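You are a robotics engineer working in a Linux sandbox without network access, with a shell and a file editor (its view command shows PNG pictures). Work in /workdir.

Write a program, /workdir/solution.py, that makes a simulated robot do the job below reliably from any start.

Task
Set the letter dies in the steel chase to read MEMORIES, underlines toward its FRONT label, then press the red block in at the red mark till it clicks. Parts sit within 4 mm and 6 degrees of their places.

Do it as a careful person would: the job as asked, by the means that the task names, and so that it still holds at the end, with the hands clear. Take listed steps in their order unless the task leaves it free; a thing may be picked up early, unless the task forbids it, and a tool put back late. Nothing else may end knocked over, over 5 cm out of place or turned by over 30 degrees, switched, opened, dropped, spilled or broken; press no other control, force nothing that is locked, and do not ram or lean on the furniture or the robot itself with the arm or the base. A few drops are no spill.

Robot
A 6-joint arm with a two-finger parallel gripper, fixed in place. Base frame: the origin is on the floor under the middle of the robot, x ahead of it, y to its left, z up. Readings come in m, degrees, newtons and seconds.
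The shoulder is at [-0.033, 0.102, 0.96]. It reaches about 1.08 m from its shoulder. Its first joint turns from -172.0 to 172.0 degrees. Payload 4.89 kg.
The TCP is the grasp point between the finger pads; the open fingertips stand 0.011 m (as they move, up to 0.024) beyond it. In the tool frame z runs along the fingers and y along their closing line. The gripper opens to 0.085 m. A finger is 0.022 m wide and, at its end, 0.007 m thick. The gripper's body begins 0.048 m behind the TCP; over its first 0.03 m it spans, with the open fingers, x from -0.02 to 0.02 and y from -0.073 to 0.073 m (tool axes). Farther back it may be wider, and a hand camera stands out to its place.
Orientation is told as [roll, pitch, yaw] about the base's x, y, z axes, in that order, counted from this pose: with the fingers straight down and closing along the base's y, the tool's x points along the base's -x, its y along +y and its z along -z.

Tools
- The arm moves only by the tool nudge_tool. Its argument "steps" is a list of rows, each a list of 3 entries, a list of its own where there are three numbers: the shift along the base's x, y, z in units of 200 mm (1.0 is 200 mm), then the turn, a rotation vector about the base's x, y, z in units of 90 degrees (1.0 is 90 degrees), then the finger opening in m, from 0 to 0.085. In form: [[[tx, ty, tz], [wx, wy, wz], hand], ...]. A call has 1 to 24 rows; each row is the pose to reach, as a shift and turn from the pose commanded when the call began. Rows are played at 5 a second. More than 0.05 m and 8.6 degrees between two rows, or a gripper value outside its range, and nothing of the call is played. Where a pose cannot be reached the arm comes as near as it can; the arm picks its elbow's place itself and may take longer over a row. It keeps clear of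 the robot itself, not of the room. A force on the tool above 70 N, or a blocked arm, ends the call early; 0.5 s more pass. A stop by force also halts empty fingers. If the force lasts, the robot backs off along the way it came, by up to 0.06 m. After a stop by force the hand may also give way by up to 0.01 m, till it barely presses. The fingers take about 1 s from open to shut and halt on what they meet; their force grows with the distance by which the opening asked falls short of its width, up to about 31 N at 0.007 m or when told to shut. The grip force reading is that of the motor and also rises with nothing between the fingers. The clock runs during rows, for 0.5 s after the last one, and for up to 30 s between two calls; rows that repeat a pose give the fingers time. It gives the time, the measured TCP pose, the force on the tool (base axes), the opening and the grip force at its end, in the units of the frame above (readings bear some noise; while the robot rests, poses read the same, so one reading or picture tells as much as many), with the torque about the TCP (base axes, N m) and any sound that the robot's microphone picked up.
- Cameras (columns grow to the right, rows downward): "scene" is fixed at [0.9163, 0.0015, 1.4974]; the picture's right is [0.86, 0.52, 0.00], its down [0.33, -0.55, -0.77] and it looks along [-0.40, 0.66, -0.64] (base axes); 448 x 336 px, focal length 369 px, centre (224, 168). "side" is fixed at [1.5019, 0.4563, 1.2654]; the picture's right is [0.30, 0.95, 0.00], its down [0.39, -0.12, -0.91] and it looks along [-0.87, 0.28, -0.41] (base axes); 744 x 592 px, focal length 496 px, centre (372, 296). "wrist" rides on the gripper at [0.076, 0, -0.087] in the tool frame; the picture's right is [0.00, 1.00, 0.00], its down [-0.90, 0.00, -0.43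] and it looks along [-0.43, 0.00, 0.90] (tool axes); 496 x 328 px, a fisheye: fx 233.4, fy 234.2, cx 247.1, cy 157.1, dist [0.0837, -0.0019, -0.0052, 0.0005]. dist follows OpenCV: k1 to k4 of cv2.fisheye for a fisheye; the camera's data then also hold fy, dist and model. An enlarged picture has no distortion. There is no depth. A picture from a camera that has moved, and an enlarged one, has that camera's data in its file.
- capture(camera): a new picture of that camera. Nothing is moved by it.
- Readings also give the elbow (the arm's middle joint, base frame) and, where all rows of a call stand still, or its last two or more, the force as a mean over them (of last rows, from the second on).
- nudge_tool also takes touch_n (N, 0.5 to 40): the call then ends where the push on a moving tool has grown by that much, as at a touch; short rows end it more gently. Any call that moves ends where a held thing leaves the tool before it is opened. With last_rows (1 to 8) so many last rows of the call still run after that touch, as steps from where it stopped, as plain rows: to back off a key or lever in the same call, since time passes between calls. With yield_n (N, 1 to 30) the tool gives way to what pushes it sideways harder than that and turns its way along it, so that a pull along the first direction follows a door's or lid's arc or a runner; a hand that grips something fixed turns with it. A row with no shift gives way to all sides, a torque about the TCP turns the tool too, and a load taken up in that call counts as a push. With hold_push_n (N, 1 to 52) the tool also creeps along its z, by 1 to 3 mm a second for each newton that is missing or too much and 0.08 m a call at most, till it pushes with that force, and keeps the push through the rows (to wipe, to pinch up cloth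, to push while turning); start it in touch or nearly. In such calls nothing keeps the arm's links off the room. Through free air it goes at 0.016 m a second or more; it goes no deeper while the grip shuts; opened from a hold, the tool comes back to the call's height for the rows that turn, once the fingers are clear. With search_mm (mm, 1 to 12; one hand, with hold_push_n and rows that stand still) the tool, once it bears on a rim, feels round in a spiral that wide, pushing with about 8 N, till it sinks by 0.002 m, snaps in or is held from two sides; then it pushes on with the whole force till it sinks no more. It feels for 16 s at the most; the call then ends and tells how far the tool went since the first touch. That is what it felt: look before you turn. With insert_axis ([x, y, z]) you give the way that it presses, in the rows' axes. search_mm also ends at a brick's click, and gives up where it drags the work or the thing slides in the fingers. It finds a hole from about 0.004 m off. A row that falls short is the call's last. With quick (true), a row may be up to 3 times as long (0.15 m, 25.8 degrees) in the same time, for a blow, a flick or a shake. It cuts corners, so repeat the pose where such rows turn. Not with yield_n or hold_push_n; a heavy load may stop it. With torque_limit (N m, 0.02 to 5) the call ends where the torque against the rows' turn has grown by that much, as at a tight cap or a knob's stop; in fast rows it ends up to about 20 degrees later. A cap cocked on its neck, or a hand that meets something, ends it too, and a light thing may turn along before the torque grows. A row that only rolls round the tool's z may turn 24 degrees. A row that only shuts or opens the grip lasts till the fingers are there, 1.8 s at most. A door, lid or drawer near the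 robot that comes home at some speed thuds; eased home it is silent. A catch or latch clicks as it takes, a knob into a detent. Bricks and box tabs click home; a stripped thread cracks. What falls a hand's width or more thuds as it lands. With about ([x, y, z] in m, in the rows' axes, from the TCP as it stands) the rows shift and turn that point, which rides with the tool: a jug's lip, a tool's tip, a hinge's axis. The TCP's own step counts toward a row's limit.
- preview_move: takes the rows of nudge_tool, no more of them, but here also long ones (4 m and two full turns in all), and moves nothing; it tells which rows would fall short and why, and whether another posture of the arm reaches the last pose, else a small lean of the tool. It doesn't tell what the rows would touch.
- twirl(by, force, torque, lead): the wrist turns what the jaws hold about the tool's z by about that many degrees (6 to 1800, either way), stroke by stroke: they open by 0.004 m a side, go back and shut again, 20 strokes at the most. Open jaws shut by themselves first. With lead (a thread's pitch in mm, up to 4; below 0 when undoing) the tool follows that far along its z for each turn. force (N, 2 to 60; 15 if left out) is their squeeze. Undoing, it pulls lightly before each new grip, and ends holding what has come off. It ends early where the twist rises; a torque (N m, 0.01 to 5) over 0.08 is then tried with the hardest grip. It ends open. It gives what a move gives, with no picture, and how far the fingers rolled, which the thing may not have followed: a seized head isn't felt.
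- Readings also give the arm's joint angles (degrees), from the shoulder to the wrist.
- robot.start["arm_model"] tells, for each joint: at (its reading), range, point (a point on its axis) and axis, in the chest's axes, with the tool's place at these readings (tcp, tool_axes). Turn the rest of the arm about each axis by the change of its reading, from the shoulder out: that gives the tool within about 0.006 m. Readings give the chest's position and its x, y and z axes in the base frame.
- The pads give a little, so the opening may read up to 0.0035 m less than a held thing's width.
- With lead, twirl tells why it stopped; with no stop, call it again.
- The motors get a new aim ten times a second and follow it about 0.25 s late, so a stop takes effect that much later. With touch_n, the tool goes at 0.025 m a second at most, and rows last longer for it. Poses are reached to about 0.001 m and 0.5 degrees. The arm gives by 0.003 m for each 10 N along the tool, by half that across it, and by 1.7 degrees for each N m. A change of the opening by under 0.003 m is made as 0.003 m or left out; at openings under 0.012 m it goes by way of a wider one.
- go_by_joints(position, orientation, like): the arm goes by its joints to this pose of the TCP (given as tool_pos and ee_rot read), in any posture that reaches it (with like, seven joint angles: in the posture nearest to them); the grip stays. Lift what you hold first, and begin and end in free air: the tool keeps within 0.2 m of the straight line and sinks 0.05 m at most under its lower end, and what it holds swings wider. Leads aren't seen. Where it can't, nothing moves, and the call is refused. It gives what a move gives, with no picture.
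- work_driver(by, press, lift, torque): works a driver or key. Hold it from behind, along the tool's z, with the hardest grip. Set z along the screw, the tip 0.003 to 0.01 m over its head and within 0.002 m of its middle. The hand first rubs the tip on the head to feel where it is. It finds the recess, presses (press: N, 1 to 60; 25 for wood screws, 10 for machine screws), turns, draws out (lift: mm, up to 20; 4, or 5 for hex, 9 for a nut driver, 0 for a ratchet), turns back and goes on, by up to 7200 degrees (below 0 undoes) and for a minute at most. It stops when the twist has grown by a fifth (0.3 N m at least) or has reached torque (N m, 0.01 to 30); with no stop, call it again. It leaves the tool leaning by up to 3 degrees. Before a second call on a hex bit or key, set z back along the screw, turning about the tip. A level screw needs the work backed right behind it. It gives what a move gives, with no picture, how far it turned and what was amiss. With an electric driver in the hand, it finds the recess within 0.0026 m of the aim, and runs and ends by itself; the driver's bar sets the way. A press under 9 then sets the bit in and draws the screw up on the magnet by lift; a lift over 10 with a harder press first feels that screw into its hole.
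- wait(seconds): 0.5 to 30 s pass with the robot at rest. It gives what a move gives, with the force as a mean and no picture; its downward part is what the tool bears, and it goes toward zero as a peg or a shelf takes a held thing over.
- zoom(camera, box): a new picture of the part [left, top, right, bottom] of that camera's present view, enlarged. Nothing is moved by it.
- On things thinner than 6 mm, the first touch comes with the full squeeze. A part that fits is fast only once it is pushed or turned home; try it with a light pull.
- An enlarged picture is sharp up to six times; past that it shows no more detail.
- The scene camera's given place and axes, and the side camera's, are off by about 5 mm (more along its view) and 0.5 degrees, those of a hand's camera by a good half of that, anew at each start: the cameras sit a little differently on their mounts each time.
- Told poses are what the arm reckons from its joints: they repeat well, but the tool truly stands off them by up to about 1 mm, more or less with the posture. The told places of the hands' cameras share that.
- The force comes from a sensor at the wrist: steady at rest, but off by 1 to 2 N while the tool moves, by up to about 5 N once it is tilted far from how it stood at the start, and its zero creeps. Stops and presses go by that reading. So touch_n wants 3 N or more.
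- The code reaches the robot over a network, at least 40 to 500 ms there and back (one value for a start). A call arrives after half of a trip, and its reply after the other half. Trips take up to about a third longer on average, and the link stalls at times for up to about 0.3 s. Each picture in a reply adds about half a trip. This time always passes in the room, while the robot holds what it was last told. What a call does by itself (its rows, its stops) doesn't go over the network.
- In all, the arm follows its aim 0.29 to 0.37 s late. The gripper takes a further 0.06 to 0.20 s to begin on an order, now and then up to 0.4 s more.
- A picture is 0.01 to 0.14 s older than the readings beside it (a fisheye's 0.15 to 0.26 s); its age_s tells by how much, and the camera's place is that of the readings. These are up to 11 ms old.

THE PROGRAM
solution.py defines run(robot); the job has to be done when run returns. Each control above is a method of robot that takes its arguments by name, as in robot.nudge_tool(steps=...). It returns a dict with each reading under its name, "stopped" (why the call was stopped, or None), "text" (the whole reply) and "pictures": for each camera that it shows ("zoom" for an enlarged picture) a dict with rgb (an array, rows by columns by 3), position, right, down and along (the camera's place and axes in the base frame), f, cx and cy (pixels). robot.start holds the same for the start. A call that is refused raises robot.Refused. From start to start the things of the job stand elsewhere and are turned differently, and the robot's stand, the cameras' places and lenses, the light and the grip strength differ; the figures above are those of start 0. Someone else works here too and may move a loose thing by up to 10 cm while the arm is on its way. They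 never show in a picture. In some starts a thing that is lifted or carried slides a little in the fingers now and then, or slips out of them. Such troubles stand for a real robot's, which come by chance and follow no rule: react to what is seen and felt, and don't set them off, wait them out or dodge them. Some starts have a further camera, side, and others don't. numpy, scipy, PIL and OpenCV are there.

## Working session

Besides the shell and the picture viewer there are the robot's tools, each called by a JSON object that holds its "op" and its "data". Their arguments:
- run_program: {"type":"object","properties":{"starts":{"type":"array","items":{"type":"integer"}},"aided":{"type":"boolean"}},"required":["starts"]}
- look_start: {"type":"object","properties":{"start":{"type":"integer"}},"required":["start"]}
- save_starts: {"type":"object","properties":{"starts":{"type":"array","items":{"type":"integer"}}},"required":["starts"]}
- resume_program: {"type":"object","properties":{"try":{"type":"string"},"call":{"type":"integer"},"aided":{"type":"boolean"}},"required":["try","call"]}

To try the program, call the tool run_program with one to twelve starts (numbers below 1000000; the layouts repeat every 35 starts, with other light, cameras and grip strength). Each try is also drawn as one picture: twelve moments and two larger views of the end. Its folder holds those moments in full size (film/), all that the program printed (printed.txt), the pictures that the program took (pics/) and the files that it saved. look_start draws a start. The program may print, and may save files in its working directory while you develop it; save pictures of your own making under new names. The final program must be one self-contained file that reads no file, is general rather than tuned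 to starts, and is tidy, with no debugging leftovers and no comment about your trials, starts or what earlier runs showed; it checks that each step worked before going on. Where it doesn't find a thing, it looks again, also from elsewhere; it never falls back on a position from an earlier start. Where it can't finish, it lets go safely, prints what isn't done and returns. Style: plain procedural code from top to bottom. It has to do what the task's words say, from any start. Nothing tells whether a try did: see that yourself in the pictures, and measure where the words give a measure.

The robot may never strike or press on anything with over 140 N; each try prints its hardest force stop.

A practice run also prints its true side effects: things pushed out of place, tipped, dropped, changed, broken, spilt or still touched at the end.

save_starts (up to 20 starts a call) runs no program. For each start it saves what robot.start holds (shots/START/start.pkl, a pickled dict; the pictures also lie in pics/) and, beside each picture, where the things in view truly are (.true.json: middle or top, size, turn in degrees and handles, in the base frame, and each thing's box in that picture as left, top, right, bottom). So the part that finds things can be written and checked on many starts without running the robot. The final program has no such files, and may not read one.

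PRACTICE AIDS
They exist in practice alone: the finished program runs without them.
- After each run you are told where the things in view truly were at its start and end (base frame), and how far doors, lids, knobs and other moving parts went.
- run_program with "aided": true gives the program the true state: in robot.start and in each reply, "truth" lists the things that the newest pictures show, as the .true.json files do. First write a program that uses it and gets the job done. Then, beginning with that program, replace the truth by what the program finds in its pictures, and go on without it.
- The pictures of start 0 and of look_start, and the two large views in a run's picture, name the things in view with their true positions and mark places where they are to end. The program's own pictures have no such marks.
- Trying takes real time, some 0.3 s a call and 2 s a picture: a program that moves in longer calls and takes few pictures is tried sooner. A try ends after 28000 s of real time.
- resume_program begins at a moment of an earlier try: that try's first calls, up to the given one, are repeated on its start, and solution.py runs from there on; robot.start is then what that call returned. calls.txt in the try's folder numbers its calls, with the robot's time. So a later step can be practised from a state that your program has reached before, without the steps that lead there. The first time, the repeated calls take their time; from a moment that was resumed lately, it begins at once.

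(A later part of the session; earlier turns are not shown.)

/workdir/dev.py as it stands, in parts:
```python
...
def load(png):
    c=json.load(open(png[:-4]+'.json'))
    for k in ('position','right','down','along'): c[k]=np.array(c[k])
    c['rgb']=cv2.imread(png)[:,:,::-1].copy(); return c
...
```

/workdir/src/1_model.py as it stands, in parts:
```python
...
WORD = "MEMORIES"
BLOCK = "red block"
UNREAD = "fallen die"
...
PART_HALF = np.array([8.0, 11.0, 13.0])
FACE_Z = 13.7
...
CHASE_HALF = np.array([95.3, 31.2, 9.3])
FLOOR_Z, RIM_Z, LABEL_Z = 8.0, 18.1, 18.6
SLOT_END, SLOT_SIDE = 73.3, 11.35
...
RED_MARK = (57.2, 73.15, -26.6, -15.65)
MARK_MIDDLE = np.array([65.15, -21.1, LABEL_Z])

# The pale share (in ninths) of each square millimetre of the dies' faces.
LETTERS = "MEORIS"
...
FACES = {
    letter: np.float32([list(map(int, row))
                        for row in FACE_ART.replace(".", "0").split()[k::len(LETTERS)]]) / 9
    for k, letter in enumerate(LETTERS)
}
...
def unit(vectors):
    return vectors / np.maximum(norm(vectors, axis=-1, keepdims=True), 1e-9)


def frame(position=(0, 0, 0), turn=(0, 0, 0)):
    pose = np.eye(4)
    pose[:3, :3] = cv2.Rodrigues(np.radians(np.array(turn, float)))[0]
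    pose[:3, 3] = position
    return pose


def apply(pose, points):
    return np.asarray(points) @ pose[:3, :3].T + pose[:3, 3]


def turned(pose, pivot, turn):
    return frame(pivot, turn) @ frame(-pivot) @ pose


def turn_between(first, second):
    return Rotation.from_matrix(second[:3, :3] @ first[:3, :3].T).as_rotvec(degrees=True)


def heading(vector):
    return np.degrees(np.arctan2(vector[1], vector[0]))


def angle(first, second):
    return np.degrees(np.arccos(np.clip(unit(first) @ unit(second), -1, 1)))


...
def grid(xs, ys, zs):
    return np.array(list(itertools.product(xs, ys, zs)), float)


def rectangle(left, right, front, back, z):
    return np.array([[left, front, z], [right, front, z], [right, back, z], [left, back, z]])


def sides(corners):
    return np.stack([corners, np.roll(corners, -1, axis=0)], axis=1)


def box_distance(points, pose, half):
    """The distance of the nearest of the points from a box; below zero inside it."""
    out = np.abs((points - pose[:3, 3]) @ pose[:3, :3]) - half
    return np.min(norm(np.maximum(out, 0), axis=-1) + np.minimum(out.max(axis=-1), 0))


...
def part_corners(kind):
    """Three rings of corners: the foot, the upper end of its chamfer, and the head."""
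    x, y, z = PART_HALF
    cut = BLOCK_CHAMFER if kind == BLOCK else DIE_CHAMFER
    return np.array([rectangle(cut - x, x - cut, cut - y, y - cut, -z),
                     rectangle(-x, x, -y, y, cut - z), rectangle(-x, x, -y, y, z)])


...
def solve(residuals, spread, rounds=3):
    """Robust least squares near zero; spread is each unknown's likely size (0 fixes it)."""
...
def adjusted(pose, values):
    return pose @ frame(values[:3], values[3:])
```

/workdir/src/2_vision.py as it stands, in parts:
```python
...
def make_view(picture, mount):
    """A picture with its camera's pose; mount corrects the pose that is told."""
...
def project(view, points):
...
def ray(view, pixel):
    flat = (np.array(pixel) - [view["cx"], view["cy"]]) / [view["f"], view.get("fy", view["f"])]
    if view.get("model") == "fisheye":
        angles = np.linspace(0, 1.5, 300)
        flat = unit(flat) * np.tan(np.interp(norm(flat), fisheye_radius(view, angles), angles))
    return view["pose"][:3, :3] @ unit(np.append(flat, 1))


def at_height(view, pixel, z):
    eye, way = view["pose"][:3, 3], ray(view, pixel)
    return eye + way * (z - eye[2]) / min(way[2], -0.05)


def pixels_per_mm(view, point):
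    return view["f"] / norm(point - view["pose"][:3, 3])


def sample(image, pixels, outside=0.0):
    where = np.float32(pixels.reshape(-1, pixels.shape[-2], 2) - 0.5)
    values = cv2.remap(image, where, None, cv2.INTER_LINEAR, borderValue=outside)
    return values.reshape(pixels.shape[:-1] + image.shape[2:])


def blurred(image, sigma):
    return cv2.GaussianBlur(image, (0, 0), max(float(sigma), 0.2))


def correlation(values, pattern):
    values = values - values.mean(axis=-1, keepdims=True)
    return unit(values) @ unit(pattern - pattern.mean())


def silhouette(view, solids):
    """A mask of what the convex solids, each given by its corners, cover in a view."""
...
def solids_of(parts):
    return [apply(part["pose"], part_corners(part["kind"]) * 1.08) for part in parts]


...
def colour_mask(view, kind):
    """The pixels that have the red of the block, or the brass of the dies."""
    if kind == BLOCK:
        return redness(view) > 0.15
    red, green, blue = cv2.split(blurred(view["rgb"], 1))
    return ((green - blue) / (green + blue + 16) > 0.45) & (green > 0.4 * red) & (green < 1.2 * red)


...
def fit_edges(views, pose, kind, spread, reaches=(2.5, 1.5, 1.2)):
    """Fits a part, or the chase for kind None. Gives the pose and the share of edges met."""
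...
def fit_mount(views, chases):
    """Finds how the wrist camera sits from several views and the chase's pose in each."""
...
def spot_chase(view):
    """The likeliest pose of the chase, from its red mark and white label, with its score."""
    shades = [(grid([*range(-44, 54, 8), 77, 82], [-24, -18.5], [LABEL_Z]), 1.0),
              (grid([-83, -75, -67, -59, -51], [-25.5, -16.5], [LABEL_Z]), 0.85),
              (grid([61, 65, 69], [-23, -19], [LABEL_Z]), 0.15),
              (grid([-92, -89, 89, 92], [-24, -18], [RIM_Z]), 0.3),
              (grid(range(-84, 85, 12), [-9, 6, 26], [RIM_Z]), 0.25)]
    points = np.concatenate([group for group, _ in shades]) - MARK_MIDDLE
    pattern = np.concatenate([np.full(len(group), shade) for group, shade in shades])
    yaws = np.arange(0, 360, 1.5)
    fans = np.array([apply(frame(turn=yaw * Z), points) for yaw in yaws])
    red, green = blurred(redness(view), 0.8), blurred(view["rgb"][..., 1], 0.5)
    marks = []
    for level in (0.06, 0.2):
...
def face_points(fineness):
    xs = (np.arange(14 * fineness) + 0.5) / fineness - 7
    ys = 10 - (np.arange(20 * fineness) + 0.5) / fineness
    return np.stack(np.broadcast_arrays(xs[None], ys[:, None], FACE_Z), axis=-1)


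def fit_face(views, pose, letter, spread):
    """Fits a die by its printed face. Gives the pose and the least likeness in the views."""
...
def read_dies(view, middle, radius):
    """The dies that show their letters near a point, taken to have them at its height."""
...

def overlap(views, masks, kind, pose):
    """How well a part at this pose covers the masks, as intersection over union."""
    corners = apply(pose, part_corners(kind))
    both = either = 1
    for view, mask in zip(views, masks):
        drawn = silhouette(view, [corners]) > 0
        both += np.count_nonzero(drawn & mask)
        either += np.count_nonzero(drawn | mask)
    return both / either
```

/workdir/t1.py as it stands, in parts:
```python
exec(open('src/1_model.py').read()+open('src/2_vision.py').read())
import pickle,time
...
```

View /workdir/m.jpg

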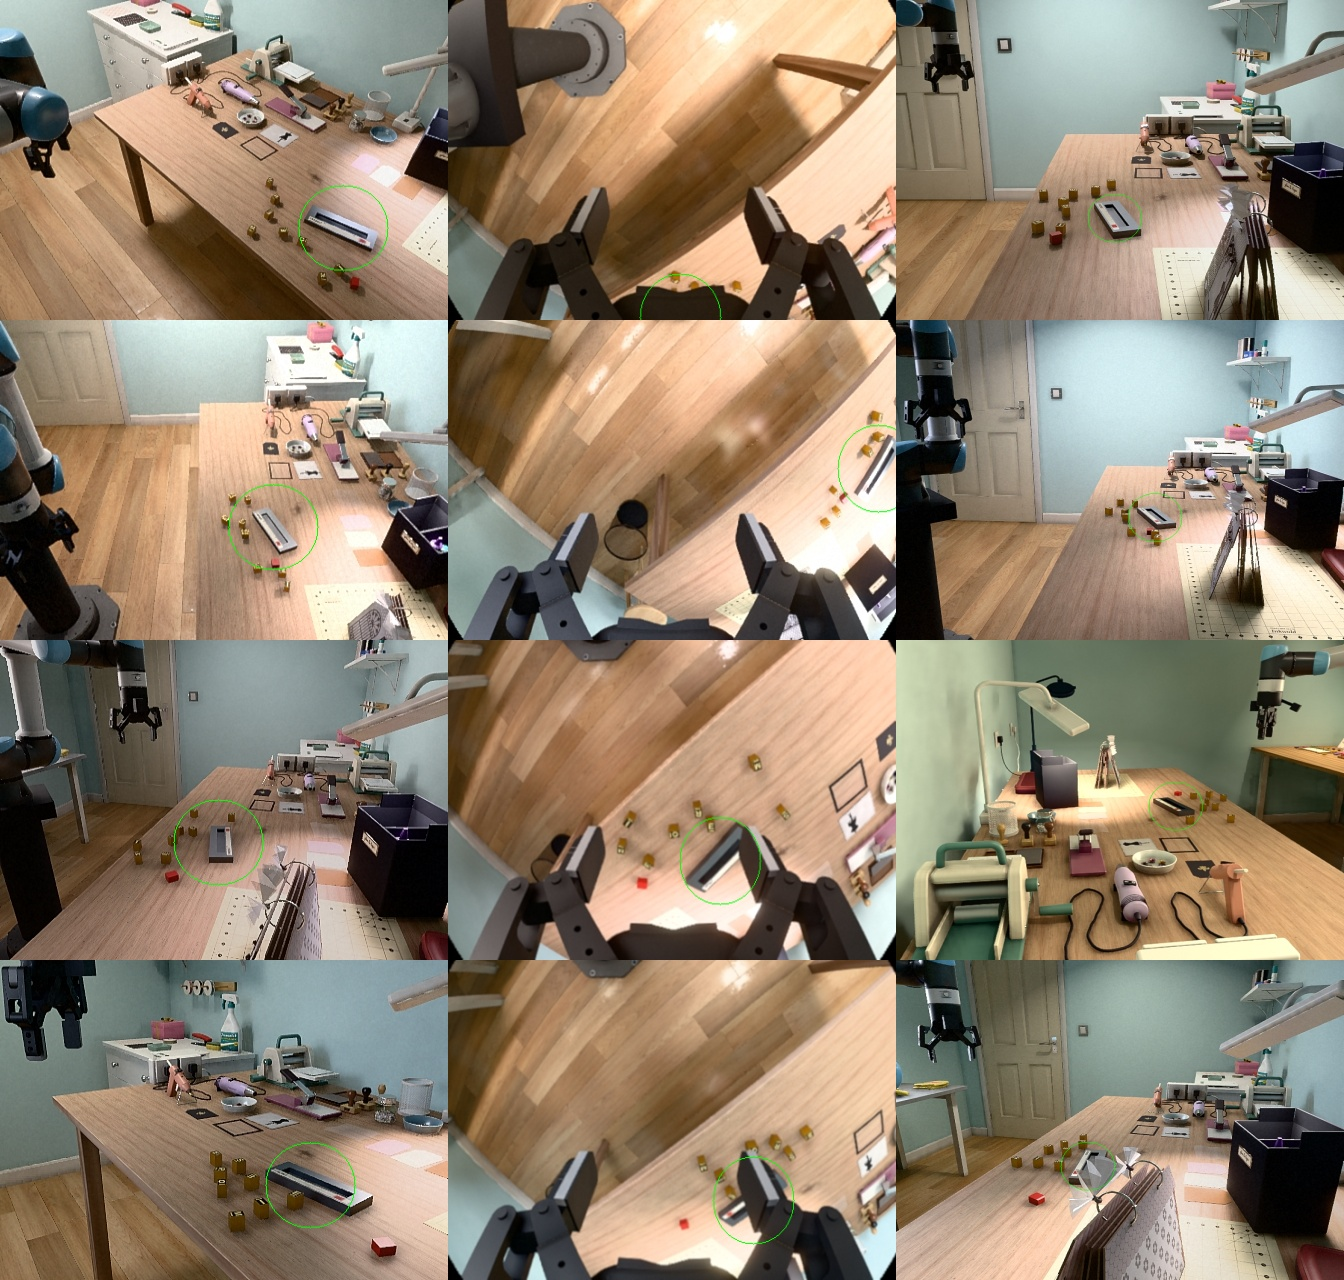

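```bash
cd /workdir; python3 - <<'E'
s=open('src/2_vision.py').read()
s=s[:s.index('def overlap(')]
s+='''def blobs_of(mask):
    """The patches of a mask, each as its own mask with its middle pixel."""
    mask = cv2.morphologyEx(np.uint8(mask), cv2.MORPH_OPEN, np.ones((3, 3), np.uint8))
    count, numbers, stats, middles = cv2.connectedComponentsWithStats(mask)
    return [(numbers == k, middles[k] + 0.5) for k in range(1, count) if stats[k, 4] > 80]


def overlap(views, masks, kind, pose):
    """How well a part at this pose explains the colour masks, from 0 to 1."""
    corners = apply(pose, part_corners(kind))
    both, either = 0, 1
    for view, mask in zip(views, masks):
        drawn = silhouette(view, [corners]) > view["hidden"]
        if kind != BLOCK and apply(inv(pose), view["pose"][:3, 3])[2] > FACE_Z:
            drawn &= silhouette(view, [corners[2]]) == 0
        both += np.count_nonzero(drawn & mask)
        either += np.count_nonzero(drawn | mask)
    return both / either


def climb(score, pose, steps):
    """Shifts and turns a pose by ever finer steps for as long as its score grows."""
    best = score(pose)
    for scale in (1, 0.4, 0.15):
        for _ in range(12):
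            before = best
            for step in np.concatenate([steps, -steps]) * scale:
                value = score(adjusted(pose, step))
                if value > best:
                    best, pose = value, adjusted(pose, step)
            if best == before:
                break
    return pose


def fit_solid(views, masks, kind, middle, table_z):
    """Fits a part that may lie on any face: flat on the table, or freely for table_z None."""
    fits = []
    for roll in (0 * X, 180 * X, 90 * X, 90 * Y):
        up = np.abs(frame(turn=roll)[2, :3]).round()
        place, spread = middle, np.array([2, 2, 2, 6, 6, 6])
        if table_z is not None:
            place, spread = [*middle[:2], table_z + PART_HALF @ up], spread * np.append(1 - up, up)
        for yaws in (range(0, 180, 12), range(180, 360, 12)):
            def score(pose):
                return overlap(views, masks, kind, pose)

            pose = max((frame(place, yaw * Z) @ frame(turn=roll) for yaw in yaws), key=score)
            pose = climb(score, pose, np.diag(spread)[spread > 0])
            pose, met = fit_edges(views, pose, kind, spread, (1.2, 0.8))
            fits.append((0.8 * score(pose) + 0.2 * met, pose))
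    return max(fits, key=lambda fit: fit[0])


'''
s=s.replace('''(grid([-83, -75, -67, -59, -51], [-25.5, -16.5], [LABEL_Z]), 0.85),''','''(grid([-83, -75, -67, -59, -51], [-26, -16], [LABEL_Z]), 0.85),
              (grid([-83.5], [-24, -22, -20, -18], [LABEL_Z]), 0.85),
              (grid([-79, -72, -65, -58, -51], [-21], [LABEL_Z]), 0.6),''').replace('''grid([-92, -89, 89, 92], [-24, -18], [RIM_Z])''','''grid([-93, -90.5, -88, 89, 92], [-25, -21, -17], [RIM_Z])''')
open('src/2_vision.py','w').write(s)
s=open('src/1_model.py').read()
s=s.replace('''# The pale share''','''FINGERTIP = 23.7  # beyond the TCP, with the fingers nearly shut
WIDE = 85.0
TRAVEL_Z = 90.0  # of the TCP over the table
HAND_MARGIN = 2.2
REACH_MARGIN = 5.0

# The pale share''')
open('src/1_model.py','w').write(s)
E
cat > src/3_arm.py <<'E'
# ---------------------------------------------------------------- the arm

def measure_arm(start):
    """The few measures of the arm that decide what it reaches."""
    model = start["arm_model"]
    points, axes = 1000 * np.array(model["point"]), np.array(model["axis"])
    links = np.diff(points[[1, 3, 4]], axis=0)
    return dict(base=1000 * np.array(start["chest position"]) + points[0],
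                offset=(points[6] - points[0]) @ axes[1],
                span=norm(np.cross(links, axes[1]), axis=1).sum(),
                link=abs((points[6] - points[5]) @ axes[5]),
                hand=(1000 * np.array(model["tcp"]) - points[5]) @ axes[6],
                twist=min(np.abs(model["range"][6])) - 4)


def wrist(arm, position, approach):
    """The end of the forearm and the way of the link that leads from it to the hand."""
    joint = position - arm["hand"] * approach
    out = joint - arm["base"]
    swing = np.radians(heading(out)) - np.arcsin(min(arm["offset"] / norm(out[:2]), 1))
    link = unit(np.cross(approach, [-np.sin(swing), np.cos(swing), 0]))
    return joint - arm["link"] * link, link


def twist_of(arm, tool):
    """The angle of the last joint at a pose of the tool."""
    _, link = wrist(arm, tool[:3, 3], tool[:3, 2])
    return heading([-link @ tool[:3, 0], link @ tool[:3, 1]])


def tool_by_twist(arm, position, approach, twist):
    _, link = wrist(arm, position, approach)
    tool = frame(position)
    tool[:3, :3] = np.column_stack([-link, np.cross(link, approach), approach])
    return tool @ frame(turn=twist * Z)


def tool_by_yaw(position, yaw, tilt=0):
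    """Fingers down, the camera looking toward yaw; a tilt above zero raises the camera."""
    return frame(position, yaw * Z) @ frame(turn=(180 + tilt) * Y)


def reaches(arm, tool, margin=REACH_MARGIN):
    forearm, _ = wrist(arm, tool[:3, 3], tool[:3, 2])
    return norm(forearm - arm["base"]) <= arm["span"] - margin


def within_reach(arm, tool, pivot, axis=None):
    """Leans the hand about a pivot toward the robot until the arm reaches it."""
    axis = unit(np.cross(pivot - arm["base"], Z)) if axis is None else axis
    for lean in range(50):
        if reaches(arm, turned(tool, pivot, lean * axis)):
            return turned(tool, pivot, lean * axis)
    raise RuntimeError("a place is out of reach")


def note(job, reply):
    turn = Rotation.from_euler("xyz", reply["ee_rot"], degrees=True).as_rotvec(degrees=True)
    job["tool"] = frame(1000 * np.array(reply["tool_pos"]), turn) @ frame(turn=180 * Y)
    job["width"] = 1000 * reply["width"]
    job["clicks"] += "click" in reply["text"]


def play(job, poses, **options):
    """Plays poses as rows. They count from the measured pose, which takes out its error."""
    rows = [[((pose - job["tool"])[:3, 3] / 200).tolist(),
             (turn_between(job["tool"], pose) / 90).tolist(), job["opening"] / 1000]
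            for pose in poses]
    reply = job["robot"].nudge_tool(steps=rows, **options)
    note(job, reply)
    if job["held"] and job["width"] < 10:
        job["held"] = None
        raise RuntimeError("a part has slipped out of the fingers")
    return reply["stopped"]


def way_between(arm, start, goal, pace):
    """Poses from start to goal that keep the last joint within its range."""
    ends = np.array([[*pose[:3, 3], *pose[:3, 2], twist_of(arm, pose)] for pose in (start, goal)])
    ends[1, 6] = np.clip(ends[1, 6], -arm["twist"] - 2, arm["twist"] + 2)
    for count in itertools.count(int(norm((goal - start)[:3, 3]) / pace) + 1):
        way = [tool_by_twist(arm, state[:3], unit(state[3:6]), state[6])
               for state in np.linspace(*ends, count + 1)]
        if all(norm(turn_between(a, b)) < 8 for a, b in zip(way, way[1:])):
            return way[1:]


def move(job, *goals, pace=40, rest=0, touch=None):
    """Moves through the goals. With touch (N), tells whether a touch ended the move."""
    way = []
    for start, goal in zip((job["tool"], *goals), goals):
        way += way_between(job["arm"], start, goal, pace)
    way += way[-1:] * rest
    options = dict(touch_n=touch) if touch else {}
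    for first in range(0, len(way), 20):
        lead_in = way_between(job["arm"], job["tool"], way[first], 48)
        stopped = play(job, (lead_in + way[first + 1:first + 20])[:24], **options)
        if stopped and touch:
            return True
        if stopped:
            raise RuntimeError(f"a move was stopped ({stopped})")
    return False


def set_fingers(job, opening):
    job["opening"] = opening
    play(job, [job["tool"]])


def raised(job, tool):
    """The pose at travelling height above a pose."""
    tool = frame(max(job["chase"][2, 3] + TRAVEL_Z - tool[2, 3], 0) * Z) @ tool
    return within_reach(job["arm"], tool, apply(tool, FINGERTIP * Z))


def travel(job, goal, rest=1):
    """Goes up, across and down to a pose in free air."""
    over = [raised(job, pose) for pose in (job["tool"], goal)
            if pose[2, 3] < job["chase"][2, 3] + TRAVEL_Z - 2]
    move(job, *over, goal, rest=rest)
    if norm((goal - job["tool"])[:3, 3]) > 4:
        move(job, goal, rest=rest)


def hand_boxes(opening):
    """The hand in the tool's frame as boxes, each by two corners; the camera comes last."""
    inner, tip = opening / 2, FINGERTIP - 13 * (opening / WIDE) ** 3
    finger = np.array([[[-11, inner, tip - 38], [11, inner + 7.5, tip]],
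                       [[-8, inner + 7, tip - 40], [8, inner + 18, tip - 14]],
                       [[-18, inner + 2, -48], [18, inner + 36, tip - 36]]])
    body = np.array([[[-20, -73, -78], [20, 73, -48]], [[58, -20, -115], [100, 20, -75]]])
    return np.concatenate([finger, finger * [1, -1, 1], body])


def clearance(job, tool, opening, part=None):
    """How far the hand keeps from the table, the chase and all parts but the given one."""
    points = np.concatenate([grid(*np.linspace(*box, 7).T) for box in hand_boxes(opening)])
    points = apply(tool, points)
    gaps = [points[:, 2].min() - job["chase"][2, 3],
            box_distance(points, job["chase"] @ frame(CHASE_HALF * Z), CHASE_HALF)]
    for other in job["parts"]:
        if other is not part:
            half = PART_HALF + Z if other["kind"] in FACES else np.full(3, 15)
            gaps.append(box_distance(points, other["pose"], half))
    return min(gaps)


E
cat > src/4_look.py <<'E'
# ---------------------------------------------------------------- looking

def zoom(job, camera, pixel, half):
    size = np.array(job["robot"].start["pictures"][camera]["rgb"].shape[1::-1])
    half = int(np.clip(half, 36, size.min() // 2))
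    u, v = (int(value) for value in np.clip(pixel, half, size - half))
    reply = job["robot"].zoom(camera=camera, box=[u - half, v - half, u + half, v + half])
    view = make_view(reply["pictures"]["zoom"], job["mount"] if camera == "wrist" else frame())
    if camera == "wrist":
        hand = [apply(job["tool"], grid(*box.T)) for box in hand_boxes(job["width"])[:-1]]
        view["hidden"] += silhouette(view, hand)
    return view


def look(job, target, radius):
    """An enlarged picture of a place, taken from where the hand is."""
    lens = dict(job["lens"], pose=job["tool"] @ job["eye"] @ job["mount"])
    return zoom(job, "wrist", project(lens, target), radius * pixels_per_mm(lens, target))


def aim_camera(job, target, distance, yaw, tilt=0):
    tool = tool_by_yaw(target, yaw, tilt) @ frame(-apply(job["eye"], distance * Z))
    job["opening"] = WIDE
    travel(job, within_reach(job["arm"], tool, target))


def bench(job):
    """The chase's frame, turned half round if need be so that y leads away from the robot."""
    chase = job["chase"]
    return chase @ frame(turn=180 * Z * (chase[:3, 1] @ (chase[:3, 3] - job["arm"]["base"]) < 0))


def over_chase(job, point, margin=0):
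    return all(np.abs(apply(inv(job["chase"]), point)[:2]) < CHASE_HALF[:2] + margin)


def chase_in(view):
    score, pose = spot_chase(view)
    if score < 0.55:
        return None
    pose, met = fit_edges([view], pose, None, [20, 20, 20, 0, 0, 3], (4, 3, 2, 1.2))
    return pose if met > 0.5 and score + met > 1.35 else None


def scan_for_chase(job, camera):
    """Goes through a camera's view in enlarged tiles, from the middle outward."""
    picture = job["robot"].start["pictures"][camera]
    middle, half = np.array(picture["rgb"].shape[1::-1]) / 2, max(picture["f"] / 4, 80)
    spans = [np.linspace(half - size, size - half, 2 * int(size / half - 0.2) + 1) for size in middle]
    for offset in sorted(itertools.product(*spans), key=lambda at: np.hypot(at[0], at[1] - 10)):
        pose = chase_in(zoom(job, camera, middle + offset, half))
        if pose is not None and norm(pose[:3, 3] - job["arm"]["base"]) < 1.4 * job["arm"]["span"]:
            yield pose


def chase_sightings(job):
    """Where the fixed cameras see the chase, and then the wrist camera from several sides."""
    arm, home = job["arm"], job["tool"]
    for camera in ("scene", "side"):
        if camera in job["robot"].start["pictures"]:
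            yield from scan_for_chase(job, camera)
    for turn in (0, 50, -50, 100, -100):
        move(job, tool_by_yaw(home[:3, 3], heading(home[:3, 3] - arm["base"]) + turn, -20), rest=1)
        yield from scan_for_chase(job, "wrist")


def find_chase(job):
    """Finds the chase, then measures it and the wrist camera's mounting from all round."""
    for job["chase"] in chase_sightings(job):
        views, poses = [], []
        for turn, tilt, distance in ((0, -10, 340), (75, 0, 220), (20, -22, 200),
                                     (-40, 8, 220), (-100, 0, 220)):
            middle = apply(job["chase"], LABEL_Z * Z)
            aim_camera(job, middle, distance, heading(bench(job)[:3, 1]) + turn, tilt)
            view = look(job, middle, 110 if views else 150)
            pose = chase_in(view)
            if pose is not None:
                job["chase"] = pose
                views.append(view)
                poses.append(pose)
            elif not views:
                break
        if len(views) >= 4:
            mount, chase, met = fit_mount(views, poses)
            if met > 0.7:
                job["mount"], job["chase"] = mount, chase
                return
    job["chase"] = None
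    raise RuntimeError("the chase is not to be found")


def track_chase(job, view, parts):
    """Brings the chase's pose up to date; tells whether it is seen where it was."""
    view = dict(view, hidden=view["hidden"] + silhouette(view, solids_of(parts)))
    pose, met = fit_edges([view], job["chase"], None, [0.3, 0.3, 0, 0, 0, 0.1], (2, 1))
    if met > 0.45:
        job["chase"] = pose
    return met > 0.45


def seat(job, view, die):
    """Moves a die along its line of sight into the slot, if it is seen to stand there."""
    eye, face = view["pose"][:3, 3], apply(die["pose"], FACE_Z * Z)
    pose = frame((eye - face) * FLOOR_Z / (eye - face)[2]) @ die["pose"]
    local = inv(job["chase"]) @ pose
    if abs(local[0, 3]) < SLOT_END - 6 and abs(local[1, 3]) < 1.2 and angle(local[:3, 0], X) < 5:
        die.update(pose=pose, seat=local[0, 3])


def free_colour(job, view, kind, part=None):
    """A kind's colour in a view, without the red mark and the other dies that were read."""
    if kind == BLOCK:
        known = [apply(job["chase"], rectangle(*np.add(RED_MARK, [-1, 1, -1, 1]), LABEL_Z))]
    else:
        known = solids_of([die for die in job["parts"] if die["kind"] in FACES and die is not part])
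    view = dict(view, hidden=view["hidden"] + silhouette(view, known))
    return view, colour_mask(view, kind) & (view["hidden"] == 0)


def enter(job, part):
    """Puts a part on the list in place of whatever was known there."""
    job["parts"] = [other for other in job["parts"]
                    if norm((other["pose"] - part["pose"])[:2, 3])
                    > (12 if other["kind"] in FACES else 20)] + [part]


def forget(job, part):
    job["parts"] = [other for other in job["parts"] if other is not part]


def list_parts(job, view, target, radius):
    """Enters the parts in a view: read dies exactly, the block and fallen dies roughly."""
    table_z = job["chase"][2, 3]
    for die in read_dies(view, np.append(target[:2], table_z + PART_HALF[2] + FACE_Z), radius):
        seat(job, view, die)
        enter(job, die)
    fringe = np.pad(view["hidden"][3:-3, 3:-3], 3, constant_values=1)
    fringe = cv2.dilate(fringe, np.ones((9, 9))) > 0
    for kind in (BLOCK, UNREAD):
        for blob, pixel in blobs_of(free_colour(job, view, kind)[1]):
            middle = at_height(view, pixel, table_z + 11)
            if over_chase(job, middle):
                middle = at_height(view, pixel, table_z + RIM_Z + 9)
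            depth = apply(inv(view["pose"]), middle)
            area = blob.sum() * depth[2] ** 3 / norm(depth) / view["f"] ** 2
            apart = all(norm(die["pose"][:2, 3] - middle[:2]) > 13
                        for die in job["parts"] if die["kind"] in FACES)
            if 200 < area < 1200 and apart and not (blob & fringe).any():
                enter(job, dict(kind=kind, pose=frame(middle)))


def check_row(job):
    """Looks at the whole chase and enters what is in and around it."""
    for distance in (215, 330, 215):
        middle = apply(job["chase"], LABEL_Z * Z)
        aim_camera(job, apply(bench(job), [0, 15, LABEL_Z]), distance, heading(bench(job)[:3, 1]))
        view = look(job, middle, distance - 105)
        if not track_chase(job, view, job["parts"]):
            pose = chase_in(view)
            job["chase"] = job["chase"] if pose is None else frame((job["chase"] - pose)[2, 3] * Z) @ pose
            job["parts"] = [part for part in job["parts"] if "seat" not in part]
        elif distance < 300:
            job["parts"] = [part for part in job["parts"] if not over_chase(job, part["pose"][:3, 3])]
            list_parts(job, view, middle, 110)
            return view
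    raise RuntimeError("the chase is no longer where it was")


def survey(job):
    """Looks over the table from one place after another until all parts are found."""
    job["parts"] = []
    check_row(job)
    for x, y, turn in ((0, -50, 0), (190, -40, -90), (-190, -40, 90), (0, 90, 0),
                       (0, -200, 0), (120, -120, -45), (-120, -120, 45)):
        yaw = heading(bench(job)[:3, 1]) + turn
        station = frame(apply(bench(job), [x, y, 0]), yaw * Z)
        aim_camera(job, station[:3, 3], 320, yaw)
        for aside in (0, 230, -230):
            target = apply(station, [-65, aside, 0])
            list_parts(job, look(job, target, 135), target, 170)
            kinds = [part["kind"] for part in job["parts"]]
            if BLOCK in kinds and len(kinds) - kinds.count(BLOCK) >= len(WORD):
                return


def inspect_solid(job, part):
    """Measures a part that may lie any way up, from three sides; None if it isn't there."""
    middle, kind = part["pose"][:3, 3], part["kind"]
    views, masks, rays = [], [], []
    for turn, tilt, ahead in ((45, -10, 0), (0, 0, 72), (-45, -10, 0)):
        yaw = heading(middle - job["arm"]["base"]) + turn
        aim_camera(job, apply(frame(middle, yaw * Z), ahead * X), 190, yaw, tilt)
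        view, mask = free_colour(job, look(job, middle, 48), kind, part)
        near = [(blob, pixel) for blob, pixel in blobs_of(mask)
                if norm(pixel - project(view, middle)) < 25 * pixels_per_mm(view, middle)]
        if near:
            blob, pixel = max(near, key=lambda found: found[0].sum())
            views.append(view)
            masks.append(blob)
            rays.append(ray(view, pixel))
    if len(views) < 2:
        return None
    across = [np.eye(3) - np.outer(way, way) for way in rays]
    middle = np.linalg.solve(sum(across), sum(a @ view["pose"][:3, 3] for a, view in zip(across, views)))
    table_z = None if over_chase(job, middle, 14) else job["chase"][2, 3]
    score, pose = fit_solid(views, masks, kind, middle, table_z)
    return dict(kind=kind if kind == BLOCK else UNREAD, pose=pose) if score > 0.55 else None


def inspect(job, part, yaw):
    """Measures a part from close by, just before it is taken."""
    middle = part["pose"][:3, 3]
    forget(job, part)
    if part["kind"] in FACES and not over_chase(job, middle, 10):
        aim_camera(job, middle, 195, yaw)
        list_parts(job, look(job, middle, 70), middle, 80)
        found = [die for die in job["parts"]
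                 if die["kind"] == part["kind"] and norm(die["pose"][:3, 3] - middle) < 25]
    else:
        found = [inspect_solid(job, part)]
    if not any(found):
        raise RuntimeError(f"the {part['kind']} is no longer where it was")
    enter(job, found[0])
    return found[0]


def measure_held(job):
    """Measures how the held part sits in the fingers. Gives the view, or None if it fails."""
    kind, tool = job["held"]["kind"], job["tool"]
    pose = tool @ job["held"]["pose"]
    view = look(job, pose[:3, 3], 42)
    closing = np.abs(job["held"]["pose"][1, :3]).round()
    loose = np.append(3 * (1 - closing), 6 * closing)
    spread = np.maximum(loose, [0.3, 0.3, 0.3, 0.1, 0.1, 0.1])
    if kind in FACES:
        image = blurred(view["rgb"][..., 1], pixels_per_mm(view, pose[:3, 3]))
        slides = [frame(tool[:3, :3] @ [x, 0, z]) @ pose @ frame(turn=pitch * closing)
                  for x, z, pitch in grid(range(-10, 11), range(-4, 13, 2), range(-30, 31, 10))]
        points = np.array([apply(slide, face_points(1).reshape(-1, 3)) for slide in slides])
        scores = correlation(sample(image, project(view, points)), blurred(FACES[kind], 1).ravel())
        pose, score = fit_face([view], slides[scores.argmax()], kind, spread)
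        good = score > 0.9
    else:
        clear, mask = free_colour(job, view, kind)
        mask &= silhouette(view, [apply(pose, 1.8 * part_corners(kind))]) > 0
        pose = climb(lambda pose: overlap([clear], [mask], kind, pose), pose, np.diag(loose)[loose > 0])
        pose, _ = fit_edges([dict(view, hidden=0 * view["hidden"])], pose, kind, spread, (2, 1, 0.7))
        good = overlap([clear], [mask], kind, pose) > 0.75
    if not good:
        return None
    job["held"]["pose"] = inv(tool) @ pose
    return view


E
cat > src/5_job.py <<'E'
# ---------------------------------------------------------------- choosing grips

def strain(job, tool):
    """How awkward a pose of the tool is; infinite where it can't or shouldn't be taken."""
    arm, lean = job["arm"], angle(tool[:3, 2], -Z)
    if lean > 62 or tool[2, 0] < -0.53 or not reaches(arm, tool, REACH_MARGIN + 2):
        return np.inf
    forearm, _ = wrist(arm, tool[:3, 3], tool[:3, 2])
    if abs(twist_of(arm, tool)) > arm["twist"] or forearm[2] < job["chase"][2, 3] + 85:
        return np.inf
    # The camera and the wrist stay over the clear ground in front of the chase if they can.
    outliers = apply(inv(bench(job)) @ tool, [job["eye"][:3, 3], -arm["hand"] * Z])
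    astray = np.maximum(np.abs(outliers[:, 0]) - 190, 0) + np.maximum(outliers[:, 1] - [90, 0], 0)
    return lean + 0.4 * astray.sum() + 0.03 * abs(twist_of(arm, tool))


def choose_grip(job, part, goals):
    """The easiest grip that brings a part to one of the goals, given as (cost, pose).

    Gives the tool's pose in the part's frame, the part's width there, the opening to come
    with and the goal; or None.
    """
    options = []
    for closing, pitch in itertools.product((Y, -Y, X, -X, Z, -Z), range(0, 360, 5)):
        approach = apply(frame(turn=pitch * closing), np.roll(closing, 1))
        grip = frame(-FINGERTIP * approach)
        grip[:3, :3] = np.column_stack([np.cross(closing, approach), closing, approach])
        taking = strain(job, part["pose"] @ grip) + 10 * (closing[1] == 0)
        if taking < np.inf:
            options += [(taking + cost + strain(job, goal @ grip), grip, goal) for cost, goal in goals]
    for cost, centred, goal in sorted(options, key=lambda option: option[0])[:150]:
        if cost == np.inf:
            break
        width = 2 * PART_HALF @ np.abs(centred[:3, 1])
        # In the slot the pads, wider than a part, must not stand out toward its neighbour.
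        in_row = over_chase(job, goal[:3, 3]) and abs(centred[1, 1]) > 0.5
        offsets = [4.5 * X] if in_row else [side * centred[:3, 0] for side in (0, 5.5, -5.5)]
        for back, offset in itertools.product((0.5, 2.5, 4.5, 6.5), offsets):
            grip = frame(offset) @ centred @ frame(-back * Z)
            if clearance(job, goal @ grip, width + 5, part) > HAND_MARGIN:
                for opening in (width + 12, width + 6):
                    if clearance(job, part["pose"] @ grip, opening, part) > HAND_MARGIN:
                        return dict(grip=grip, width=width, opening=opening, goal=goal)
    return None


def packed(index):
    """Where a die stands along the slot when the row is pushed together."""
    return -SLOT_END + PART_HALF[0] * (2 * index + 1)


def slot_goals(job, kind):
    """Poses in which the next part may go into the slot, leaning if the reach asks for it."""
    row = dies_in_row(job)
    first, last = (row[-1]["seat"] + 2 * PART_HALF[0] if row else packed(0)), SLOT_END - PART_HALF[0]
    if kind == BLOCK:
        places = grid([(last - first) / 2], [0, 180], range(0, 21, 1))
    else:
        places = grid([gap for gap in (2.2, 6, 13, 16) if first + gap < last - 1], [0], [0, 1.5])
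    goals = []
    for gap, yaw, lean in places:
        pose = job["chase"] @ frame([first + gap, 0, FLOOR_Z + PART_HALF[2] + lean / 3], yaw * Z)
        mouth = apply(job["chase"], [first + gap, 0, RIM_Z])
        goals.append((2 * gap + 12 * lean, turned(pose, mouth, lean * bench(job)[:3, 0])))
    return goals


def table_goals(job, part):
    """Poses on free table for a part: upright if it can be, or else a step toward that."""
    spots = apply(bench(job), grid(range(-120, 121, 20), range(-200, -79, 20), [0]))
    others = [other["pose"][:3, 3] for other in job["parts"] if other is not part]

    def merit(spot):
        room = min([norm((spot - other)[:2]) for other in others] + [75])
        inside = cv2.pointPolygonTest(job["ground"], spot[:2].tolist(), True)
        stretch = max(norm((spot - job["arm"]["base"])[:2]) - job["arm"]["span"], 0)
        return room + 3 * min(inside, 15) - 0.4 * stretch - 0.1 * norm(spot - job["chase"][:3, 3])

    spot, head_up = max(spots, key=merit), part["pose"][2, 2]
    if head_up > 0.7:
        rests = [(0, 0 * X)]
    elif head_up > -0.7:
        rests = [(0, 0 * X), (190, 90 * X), (190, -90 * X), (190, 90 * Y), (190, -90 * Y)]
    else:
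        rests = [(0, 90 * X), (0, -90 * X), (0, 90 * Y), (0, -90 * Y), (190, 180 * X)]
    goals = []
    for (cost, roll), yaw in itertools.product(rests, range(0, 360, 15)):
        pose = frame(turn=yaw * Z) @ frame(turn=roll)
        pose[:3, 3] = spot + Z * (PART_HALF @ np.abs(pose[2, :3]))
        # The next grip is easiest with the head, or else the underline, toward the robot.
        facing = pose[:3, 2] @ bench(job)[:3, 1] - abs(pose[2, 2]) * pose[:3, 1] @ job["chase"][:3, 1]
        goals.append((cost + 15 * facing, pose))
    return goals


# ---------------------------------------------------------------- handling

def pick(job, part, plan):
    tool = part["pose"] @ plan["grip"]
    job["opening"] = plan["opening"]
    above = frame(28 * Z) @ tool
    travel(job, within_reach(job["arm"], above, apply(above, FINGERTIP * Z)), rest=2)
    if move(job, frame(16 * Z) @ tool, tool, pace=5, touch=5):
        raise RuntimeError(f"the fingers met something beside the {part['kind']}")
    set_fingers(job, 0)
    if abs(job["width"] - plan["width"]) > 2:
        set_fingers(job, plan["opening"])
        raise RuntimeError(f"the fingers missed the {part['kind']}")
    pose = inv(job["tool"]) @ part["pose"]
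    pose[:3, :3], pose[1, 3] = plan["grip"][:3, :3].T, 0
    job["held"] = dict(kind=part["kind"], pose=pose)
    forget(job, part)


def carrying(job, pose):
    """The pose of the tool that gives the held part a pose."""
    return pose @ inv(job["held"]["pose"])


def hover(job, goal, height):
    pose = frame(height * Z) @ goal
    return within_reach(job["arm"], carrying(job, pose), pose[:3, 3], bench(job)[:3, 0])


def release(job):
    part = dict(job["held"], pose=job["tool"] @ job["held"]["pose"])
    job["held"] = None
    set_fingers(job, job["width"] + 5)
    move(job, job["tool"] @ frame(-14 * Z), pace=7)
    move(job, raised(job, job["tool"]))
    enter(job, part)


def set_down(job, goal):
    """Stands the held part on the table."""
    travel(job, hover(job, goal, 30))
    planned = job["held"]["pose"]
    measure_held(job)
    if clearance(job, carrying(job, goal), job["width"]) < 1 or carrying(job, goal)[2, 2] > -0.35:
        job["held"]["pose"] = planned
    move(job, hover(job, goal, 12), hover(job, goal, -8), pace=2.5, touch=5)
    release(job)


def insert(job, goal):
    """Lowers the held part into the slot by sight and touch, and slides a die up to the row."""
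    kind = job["held"]["kind"]
    travel(job, hover(job, goal, 42))
    for aside in (0, 0, 0.6, -0.6, 1.2, -1.2):
        view = measure_held(job)
        held = dict(kind=kind, pose=job["tool"] @ job["held"]["pose"])
        in_chase = inv(job["chase"]) @ goal
        if view is None or not track_chase(job, view, job["parts"] + [held]):
            raise RuntimeError(f"the {kind} and the slot aren't seen as they should be")
        goal = job["chase"] @ in_chase
        tool = carrying(job, goal @ frame(aside * Y))
        if clearance(job, tool, job["width"] + 5) < 0.5 or not reaches(job["arm"], tool, 1):
            raise RuntimeError(f"the {kind} has shifted too far in the fingers")
        up = goal[:3, 2]
        if not move(job, hover(job, goal, 31), frame(13 * up) @ tool, pace=5, touch=5):
            move(job, frame(11.5 * up) @ tool, frame(-7 * up) @ tool, pace=2, touch=9)
        foot = apply(inv(job["chase"]) @ job["tool"] @ job["held"]["pose"], -PART_HALF * Z)
        if foot[2] < (RIM_Z - 3.5 if kind == BLOCK else FLOOR_Z + 2):
            if kind != BLOCK and job["width"] > 19:
                start = frame(0.5 * Z) @ job["tool"]
                way = foot[0] - packed(len(dies_in_row(job))) + 3
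                move(job, start, frame(-way * job["chase"][:3, 0]) @ start, pace=1.2, touch=5)
            release(job)
            return
        move(job, frame(13 * up) @ job["tool"], hover(job, goal, 42), pace=10, rest=1)
    raise RuntimeError(f"the {kind} doesn't go into the slot")


def fingertips_at(job, x, z):
    """The tool with its shut fingertips over the slot, their narrow sides facing along it."""
    tip = apply(job["chase"], [x, 0, z])
    tool = tool_by_yaw(tip + FINGERTIP * Z, heading(bench(job)[:3, 0]))
    return within_reach(job["arm"], tool, tip, bench(job)[:3, 0])


def close_up(job, row):
    """Pushes the last die of the row along the slot until all stand together."""
    behind = PART_HALF[0] + 11
    start, end = row[-1]["seat"] + behind + 3, packed(len(row) - 1) + behind - 4
    job["opening"] = 0
    travel(job, fingertips_at(job, start, 48), rest=3)
    if move(job, fingertips_at(job, start, RIM_Z + 4.5), pace=5, touch=5):
        raise RuntimeError("the fingers met something behind the row")
    move(job, fingertips_at(job, end, RIM_Z + 4.5), pace=1.5, touch=8)
    clear = frame(3 * job["chase"][:3, 0]) @ job["tool"]
    move(job, clear, raised(job, clear))


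def press_block(job):
    """Presses on the block with the shut fingers, ever harder, until it clicks."""
    x = MARK_MIDDLE[0] + 5
    job["opening"] = 0
    travel(job, fingertips_at(job, x, 52), rest=3)
    move(job, fingertips_at(job, x, 28), pace=2, touch=6)
    for force in (15, 28, 40, 52):
        if not job["clicks"]:
            play(job, [job["tool"]] * 10, hold_push_n=force)
    move(job, job["tool"] @ frame(-45 * Z), pace=8)
    if not job["clicks"]:
        raise RuntimeError("the red block didn't click")


# ---------------------------------------------------------------- the job

def dies_in_row(job):
    """The dies in the slot, from its start, as far as they spell the word."""
    seated = sorted((part for part in job["parts"] if "seat" in part), key=lambda die: die["seat"])
    row = []
    for die, letter in zip(seated, WORD):
        if die["kind"] != letter:
            break
        row.append(die)
    return row


def next_part(job, row, wanted):
    """What lies on the chase goes first, then the wanted part, then any fallen die."""
    loose = [part for part in job["parts"] if not any(part is die for die in row)]
    loose.sort(key=lambda part: norm((part["pose"] - job["chase"])[:3, 3]))
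    choice = ([part for part in loose if over_chase(job, part["pose"][:3, 3], 5)]
              or [part for part in loose if part["kind"] == wanted]
              or [part for part in loose if part["kind"] == UNREAD and wanted != BLOCK])
    if not choice:
        raise RuntimeError(f"no {wanted} is in sight")
    return choice[0]


def at_mark(job, block):
    local = inv(job["chase"]) @ block["pose"]
    foot = apply(local, -PART_HALF * Z)
    return norm(foot[:2] - [MARK_MIDDLE[0], 0]) < 4 and local[2, 2] > 0.9 and abs(local[0, 0]) > 0.98


def advance(job):
    """Does the next step of the job. Tells whether that was the last one."""
    row = dies_in_row(job)
    wanted = WORD[len(row)] if len(row) < len(WORD) else BLOCK
    part = next_part(job, row, wanted)
    slack = row[-1]["seat"] - packed(len(row) - 1) if row else 0
    if slack > (2 if job["closed"] == len(row) else 1) and not over_chase(job, part["pose"][:3, 3], 5):
        close_up(job, row)
        job["closed"] = len(row)
        check_row(job)
        return False
    plan = part["kind"] == wanted != BLOCK and choose_grip(job, part, slot_goals(job, wanted))
    sight = -(part["pose"] @ plan["grip"])[:3, 0] if plan else bench(job)[:3, 1]
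    part = inspect(job, part, heading(sight))
    if not (part["kind"] == wanted == BLOCK and at_mark(job, part)):
        plan = part["kind"] == wanted and choose_grip(job, part, slot_goals(job, wanted))
        plan = plan or choose_grip(job, part, table_goals(job, part))
        if not plan:
            raise RuntimeError(f"there is no way to grip the {part['kind']}")
        pick(job, part, plan)
        job["clicks"] = 0
        if not over_chase(job, plan["goal"][:3, 3]):
            set_down(job, plan["goal"])
            if part["kind"] == UNREAD:
                survey(job)
            return False
        insert(job, plan["goal"])
    if wanted == BLOCK:
        press_block(job)
    check_row(job)
    return wanted == BLOCK and len(dies_in_row(job)) == len(WORD)


def stand_clear(job):
    """Puts down whatever is held and lifts the hand."""
    move(job, raised(job, job["tool"]), pace=15)
    if job["held"]:
        part = dict(job["held"], pose=job["tool"] @ job["held"]["pose"])
        _, goal = min(table_goals(job, part),
                      key=lambda goal: goal[0] + strain(job, carrying(job, goal[1])))
        set_down(job, goal)


def run(robot):
    job = dict(robot=robot, arm=measure_arm(robot.start), mount=frame(), opening=WIDE,
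               chase=None, parts=[], held=None, clicks=0, closed=0)
    note(job, robot.start)
    job["lens"] = make_view(robot.start["pictures"]["wrist"], frame())
    job["eye"] = inv(job["tool"]) @ job["lens"]["told"]
    try:
        find_chase(job)
        survey(job)
    except (RuntimeError, robot.Refused) as trouble:
        print(f"Not done: no die is set, as {trouble}.")
        return
    places = [part["pose"][:3, 3] for part in job["parts"]]
    places += list(apply(job["chase"], grid((-1, 1), (-1, 1), [0]) * CHASE_HALF))
    job["ground"] = cv2.convexHull(np.float32(places)[:, :2].copy())

    troubles, upset = 0, False
    for _ in range(80):
        try:
            if upset:
                stand_clear(job)
                if troubles >= 16:
                    break
                survey(job)
            upset = False
            if advance(job):
                print(f"Done: the chase reads {WORD} and the red block has clicked in.")
                return
        except (RuntimeError, robot.Refused) as trouble:
            print(f"Looking again, as {trouble}.")
            troubles, upset = troubles + 1, True
    print(f"Not done: {len(dies_in_row(job))} of {len(WORD)} dies are set, and they aren't locked.")
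E
cat > src/9_debug.py <<'E'


# DEBUG
import time as _t
_J={}
def _p(pose,ref=None):
    if pose is None: return None
    q=pose if ref is None else inv(ref)@pose
    return f"{np.round(q[:3,3],1).tolist()} {np.round(Rotation.from_matrix(q[:3,:3]).as_euler('xyz',degrees=True),1).tolist()}"
def _wrap(name,fmt):
    f=globals()[name]
    def g(*a,**k):
        t0=_t.process_time(); r=f(*a,**k); s=fmt(a,k,r)
        if s: print(f"[{_J.get('n',0)} {_J.get('t',0)}s] {name} {s} cpu {_t.process_time()-t0:.1f}")
        return r
    globals()[name]=g
import warnings; warnings.filterwarnings('ignore',message='Gimbal')
_note=note
def note(job,reply):
    _J['job']=job; _J['t']=reply['time']; _J['r']=reply; _note(job,reply)
    if 'n' not in _J:
        _J['n']=0; rb=job['robot']
        class P:
            def __getattr__(s,k):
                v=getattr(rb,k)
                if k in('start','Refused'): return v
                def c(**kw):
                    r=v(**kw); _J['n']+=1; return r
                return c
        job['robot']=P()
    for l in reply['text'].split('\n'):
        if not l.startswith(('time','tool_pos','ee_rot','wrist_','mean force','width','gripper_f','joint','elbow','chest')) and 'changed by as much' not in l: print('   TEXT',_J['n'],l)
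def _pl(a,k,r):
    if k:
        j=a[0]; return f"{k} stop={bool(r)} tool {_p(j['tool']@frame(turn=180*Y),j['chase'])} F {np.round(np.array(_J['r']['wrist_force'])@j['chase'][:3,:3],1).tolist()}"+(f" part {_p(j['tool']@j['held']['pose'],j['chase'])}" if j['held'] else '')
_wrap('play',_pl)
_wrap('spot_chase',lambda a,k,r:f"{r[0]:.2f} {_p(r[1])}")
_wrap('fit_edges',lambda a,k,r:f"{a[2]} met {r[1]:.2f} {_p(r[0])}" if len(a[0])==1 else '')
_wrap('fit_mount',lambda a,k,r:f"{_p(r[0])} {_p(r[1])} {r[2]:.2f}")
_wrap('fit_solid',lambda a,k,r:f"{a[2]} n={len(a[0])} {r[0]:.2f} {_p(r[1])}")
_wrap('survey',lambda a,k,r:str([(p['kind'],np.round(p['pose'][:2,3]).tolist(),round(heading(p['pose'][:3,0]))) for p in a[0]['parts']]))
_wrap('check_row',lambda a,k,r:str([(p['kind'],_p(p['pose'],a[0]['chase'])) for p in sorted(a[0]['parts'],key=lambda p:p.get('seat',99)) if over_chase(a[0],p['pose'][:3,3])][-2:])+f" row {len(dies_in_row(a[0]))}")
_wrap('choose_grip',lambda a,k,r:f"{a[1]['kind']} {_p(a[1]['pose'])} -> "+(f"grip {_p(r['grip']@frame(turn=180*Y))} w{r['width']} o{r['opening']} goal {_p(r['goal'],a[0]['chase'])}" if r else 'None'))
_wrap('measure_held',lambda a,k,r:f"{r is not None} {_p(frame(turn=180*Y)@a[0]['held']['pose'])}")
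E
cat > build.sh <<'E'
#!/bin/bash
# build.sh [final|extra files]
cd /workdir
if [ "$1" = final ]; then cat src/[1-5]_*.py > solution.py; else cat src/[1-5]_*.py src/9_debug.py "$@" > solution.py; fi
python3 -m py_compile solution.py
E
chmod +x build.sh; ./build.sh
cat > t2.py <<'E'
exec(''.join(open(f).read() for f in sorted(__import__('glob').glob('src/[1-59]_*.py'))))
import pickle,time
o,th=pickle.load(open('runs/006_start0/out.pkl','rb'))
V=[make_view(o[k],frame()) for k in (0,3,6,9,12)]; P=[chase_in(v) for v in V]
mount,chase,met=fit_mount(V,P)
for k in (0,12,15,18,21,23):
    v=make_view(o[k],mount); t=time.time(); ds=read_dies(v,np.append(o[k]['P'][:2]*1000,chase[2,3]+26.7),170 if k<18 else 80)
    print(k,[(d['kind'],_p(d['pose'])) for d in ds],time.time()-t)
for k in (33,34,35,36):
    v=make_view(o[k],mount); tool=frame(o[k]['pose'][0]*1000); tool[:3,:3]=o[k]['pose'][1]
    job=dict(tool=tool,held=dict(kind='S',pose=frame([0,0,24],180*Y))); look=lambda *a:v
    measure_held(job)
V=[make_view(o[k],mount) for k in (26,27,28)]
fit_solid(V,[colour_mask(v,BLOCK) for v in V],BLOCK,np.array([830,436,773.]),chase[2,3])
E
python3 t2.py
```

```text
[0 0s] spot_chase 0.74 [674.7, 568.0, 782.5] [0.0, 0.0, -37.5] cpu 0.6
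[0 0s] fit_edges None met 0.41 [673.4, 568.8, 781.1] [0.0, 0.0, -36.8] cpu 0.1
[0 0s] spot_chase 0.81 [670.6, 570.8, 765.4] [0.0, 0.0, -37.5] cpu 1.2
[0 0s] fit_edges None met 0.93 [670.8, 570.4, 764.0] [0.0, 0.0, -36.8] cpu 0.0
[0 0s] spot_chase 0.87 [671.6, 570.1, 762.7] [0.0, 0.0, -37.5] cpu 0.6
[0 0s] fit_edges None met 0.86 [670.1, 569.3, 763.7] [0.0, 0.0, -36.7] cpu 0.0
[0 0s] spot_chase 0.92 [674.5, 569.6, 763.0] [0.0, 0.0, -36.0] cpu 1.1
[0 0s] fit_edges None met 0.86 [674.8, 570.6, 763.9] [0.0, 0.0, -36.8] cpu 0.0
[0 0s] spot_chase 0.89 [673.9, 565.6, 763.3] [0.0, 0.0, -36.0] cpu 0.7
[0 0s] fit_edges None met 0.90 [674.6, 566.6, 764.2] [0.0, 0.0, -36.8] cpu 0.0Traceback (most recent call last):
  File "/workdir/t2.py", line 5, in <module>
    mount,chase,met=fit_mount(V,P)
                    ~~~~~~~~~^^^^^
  File "<string>", line 1194, in g
  File "<string>", line 310, in fit_mount
  File "<string>", line 263, in trace_edges
TypeError: 'NoneType' object is not subscriptable
```

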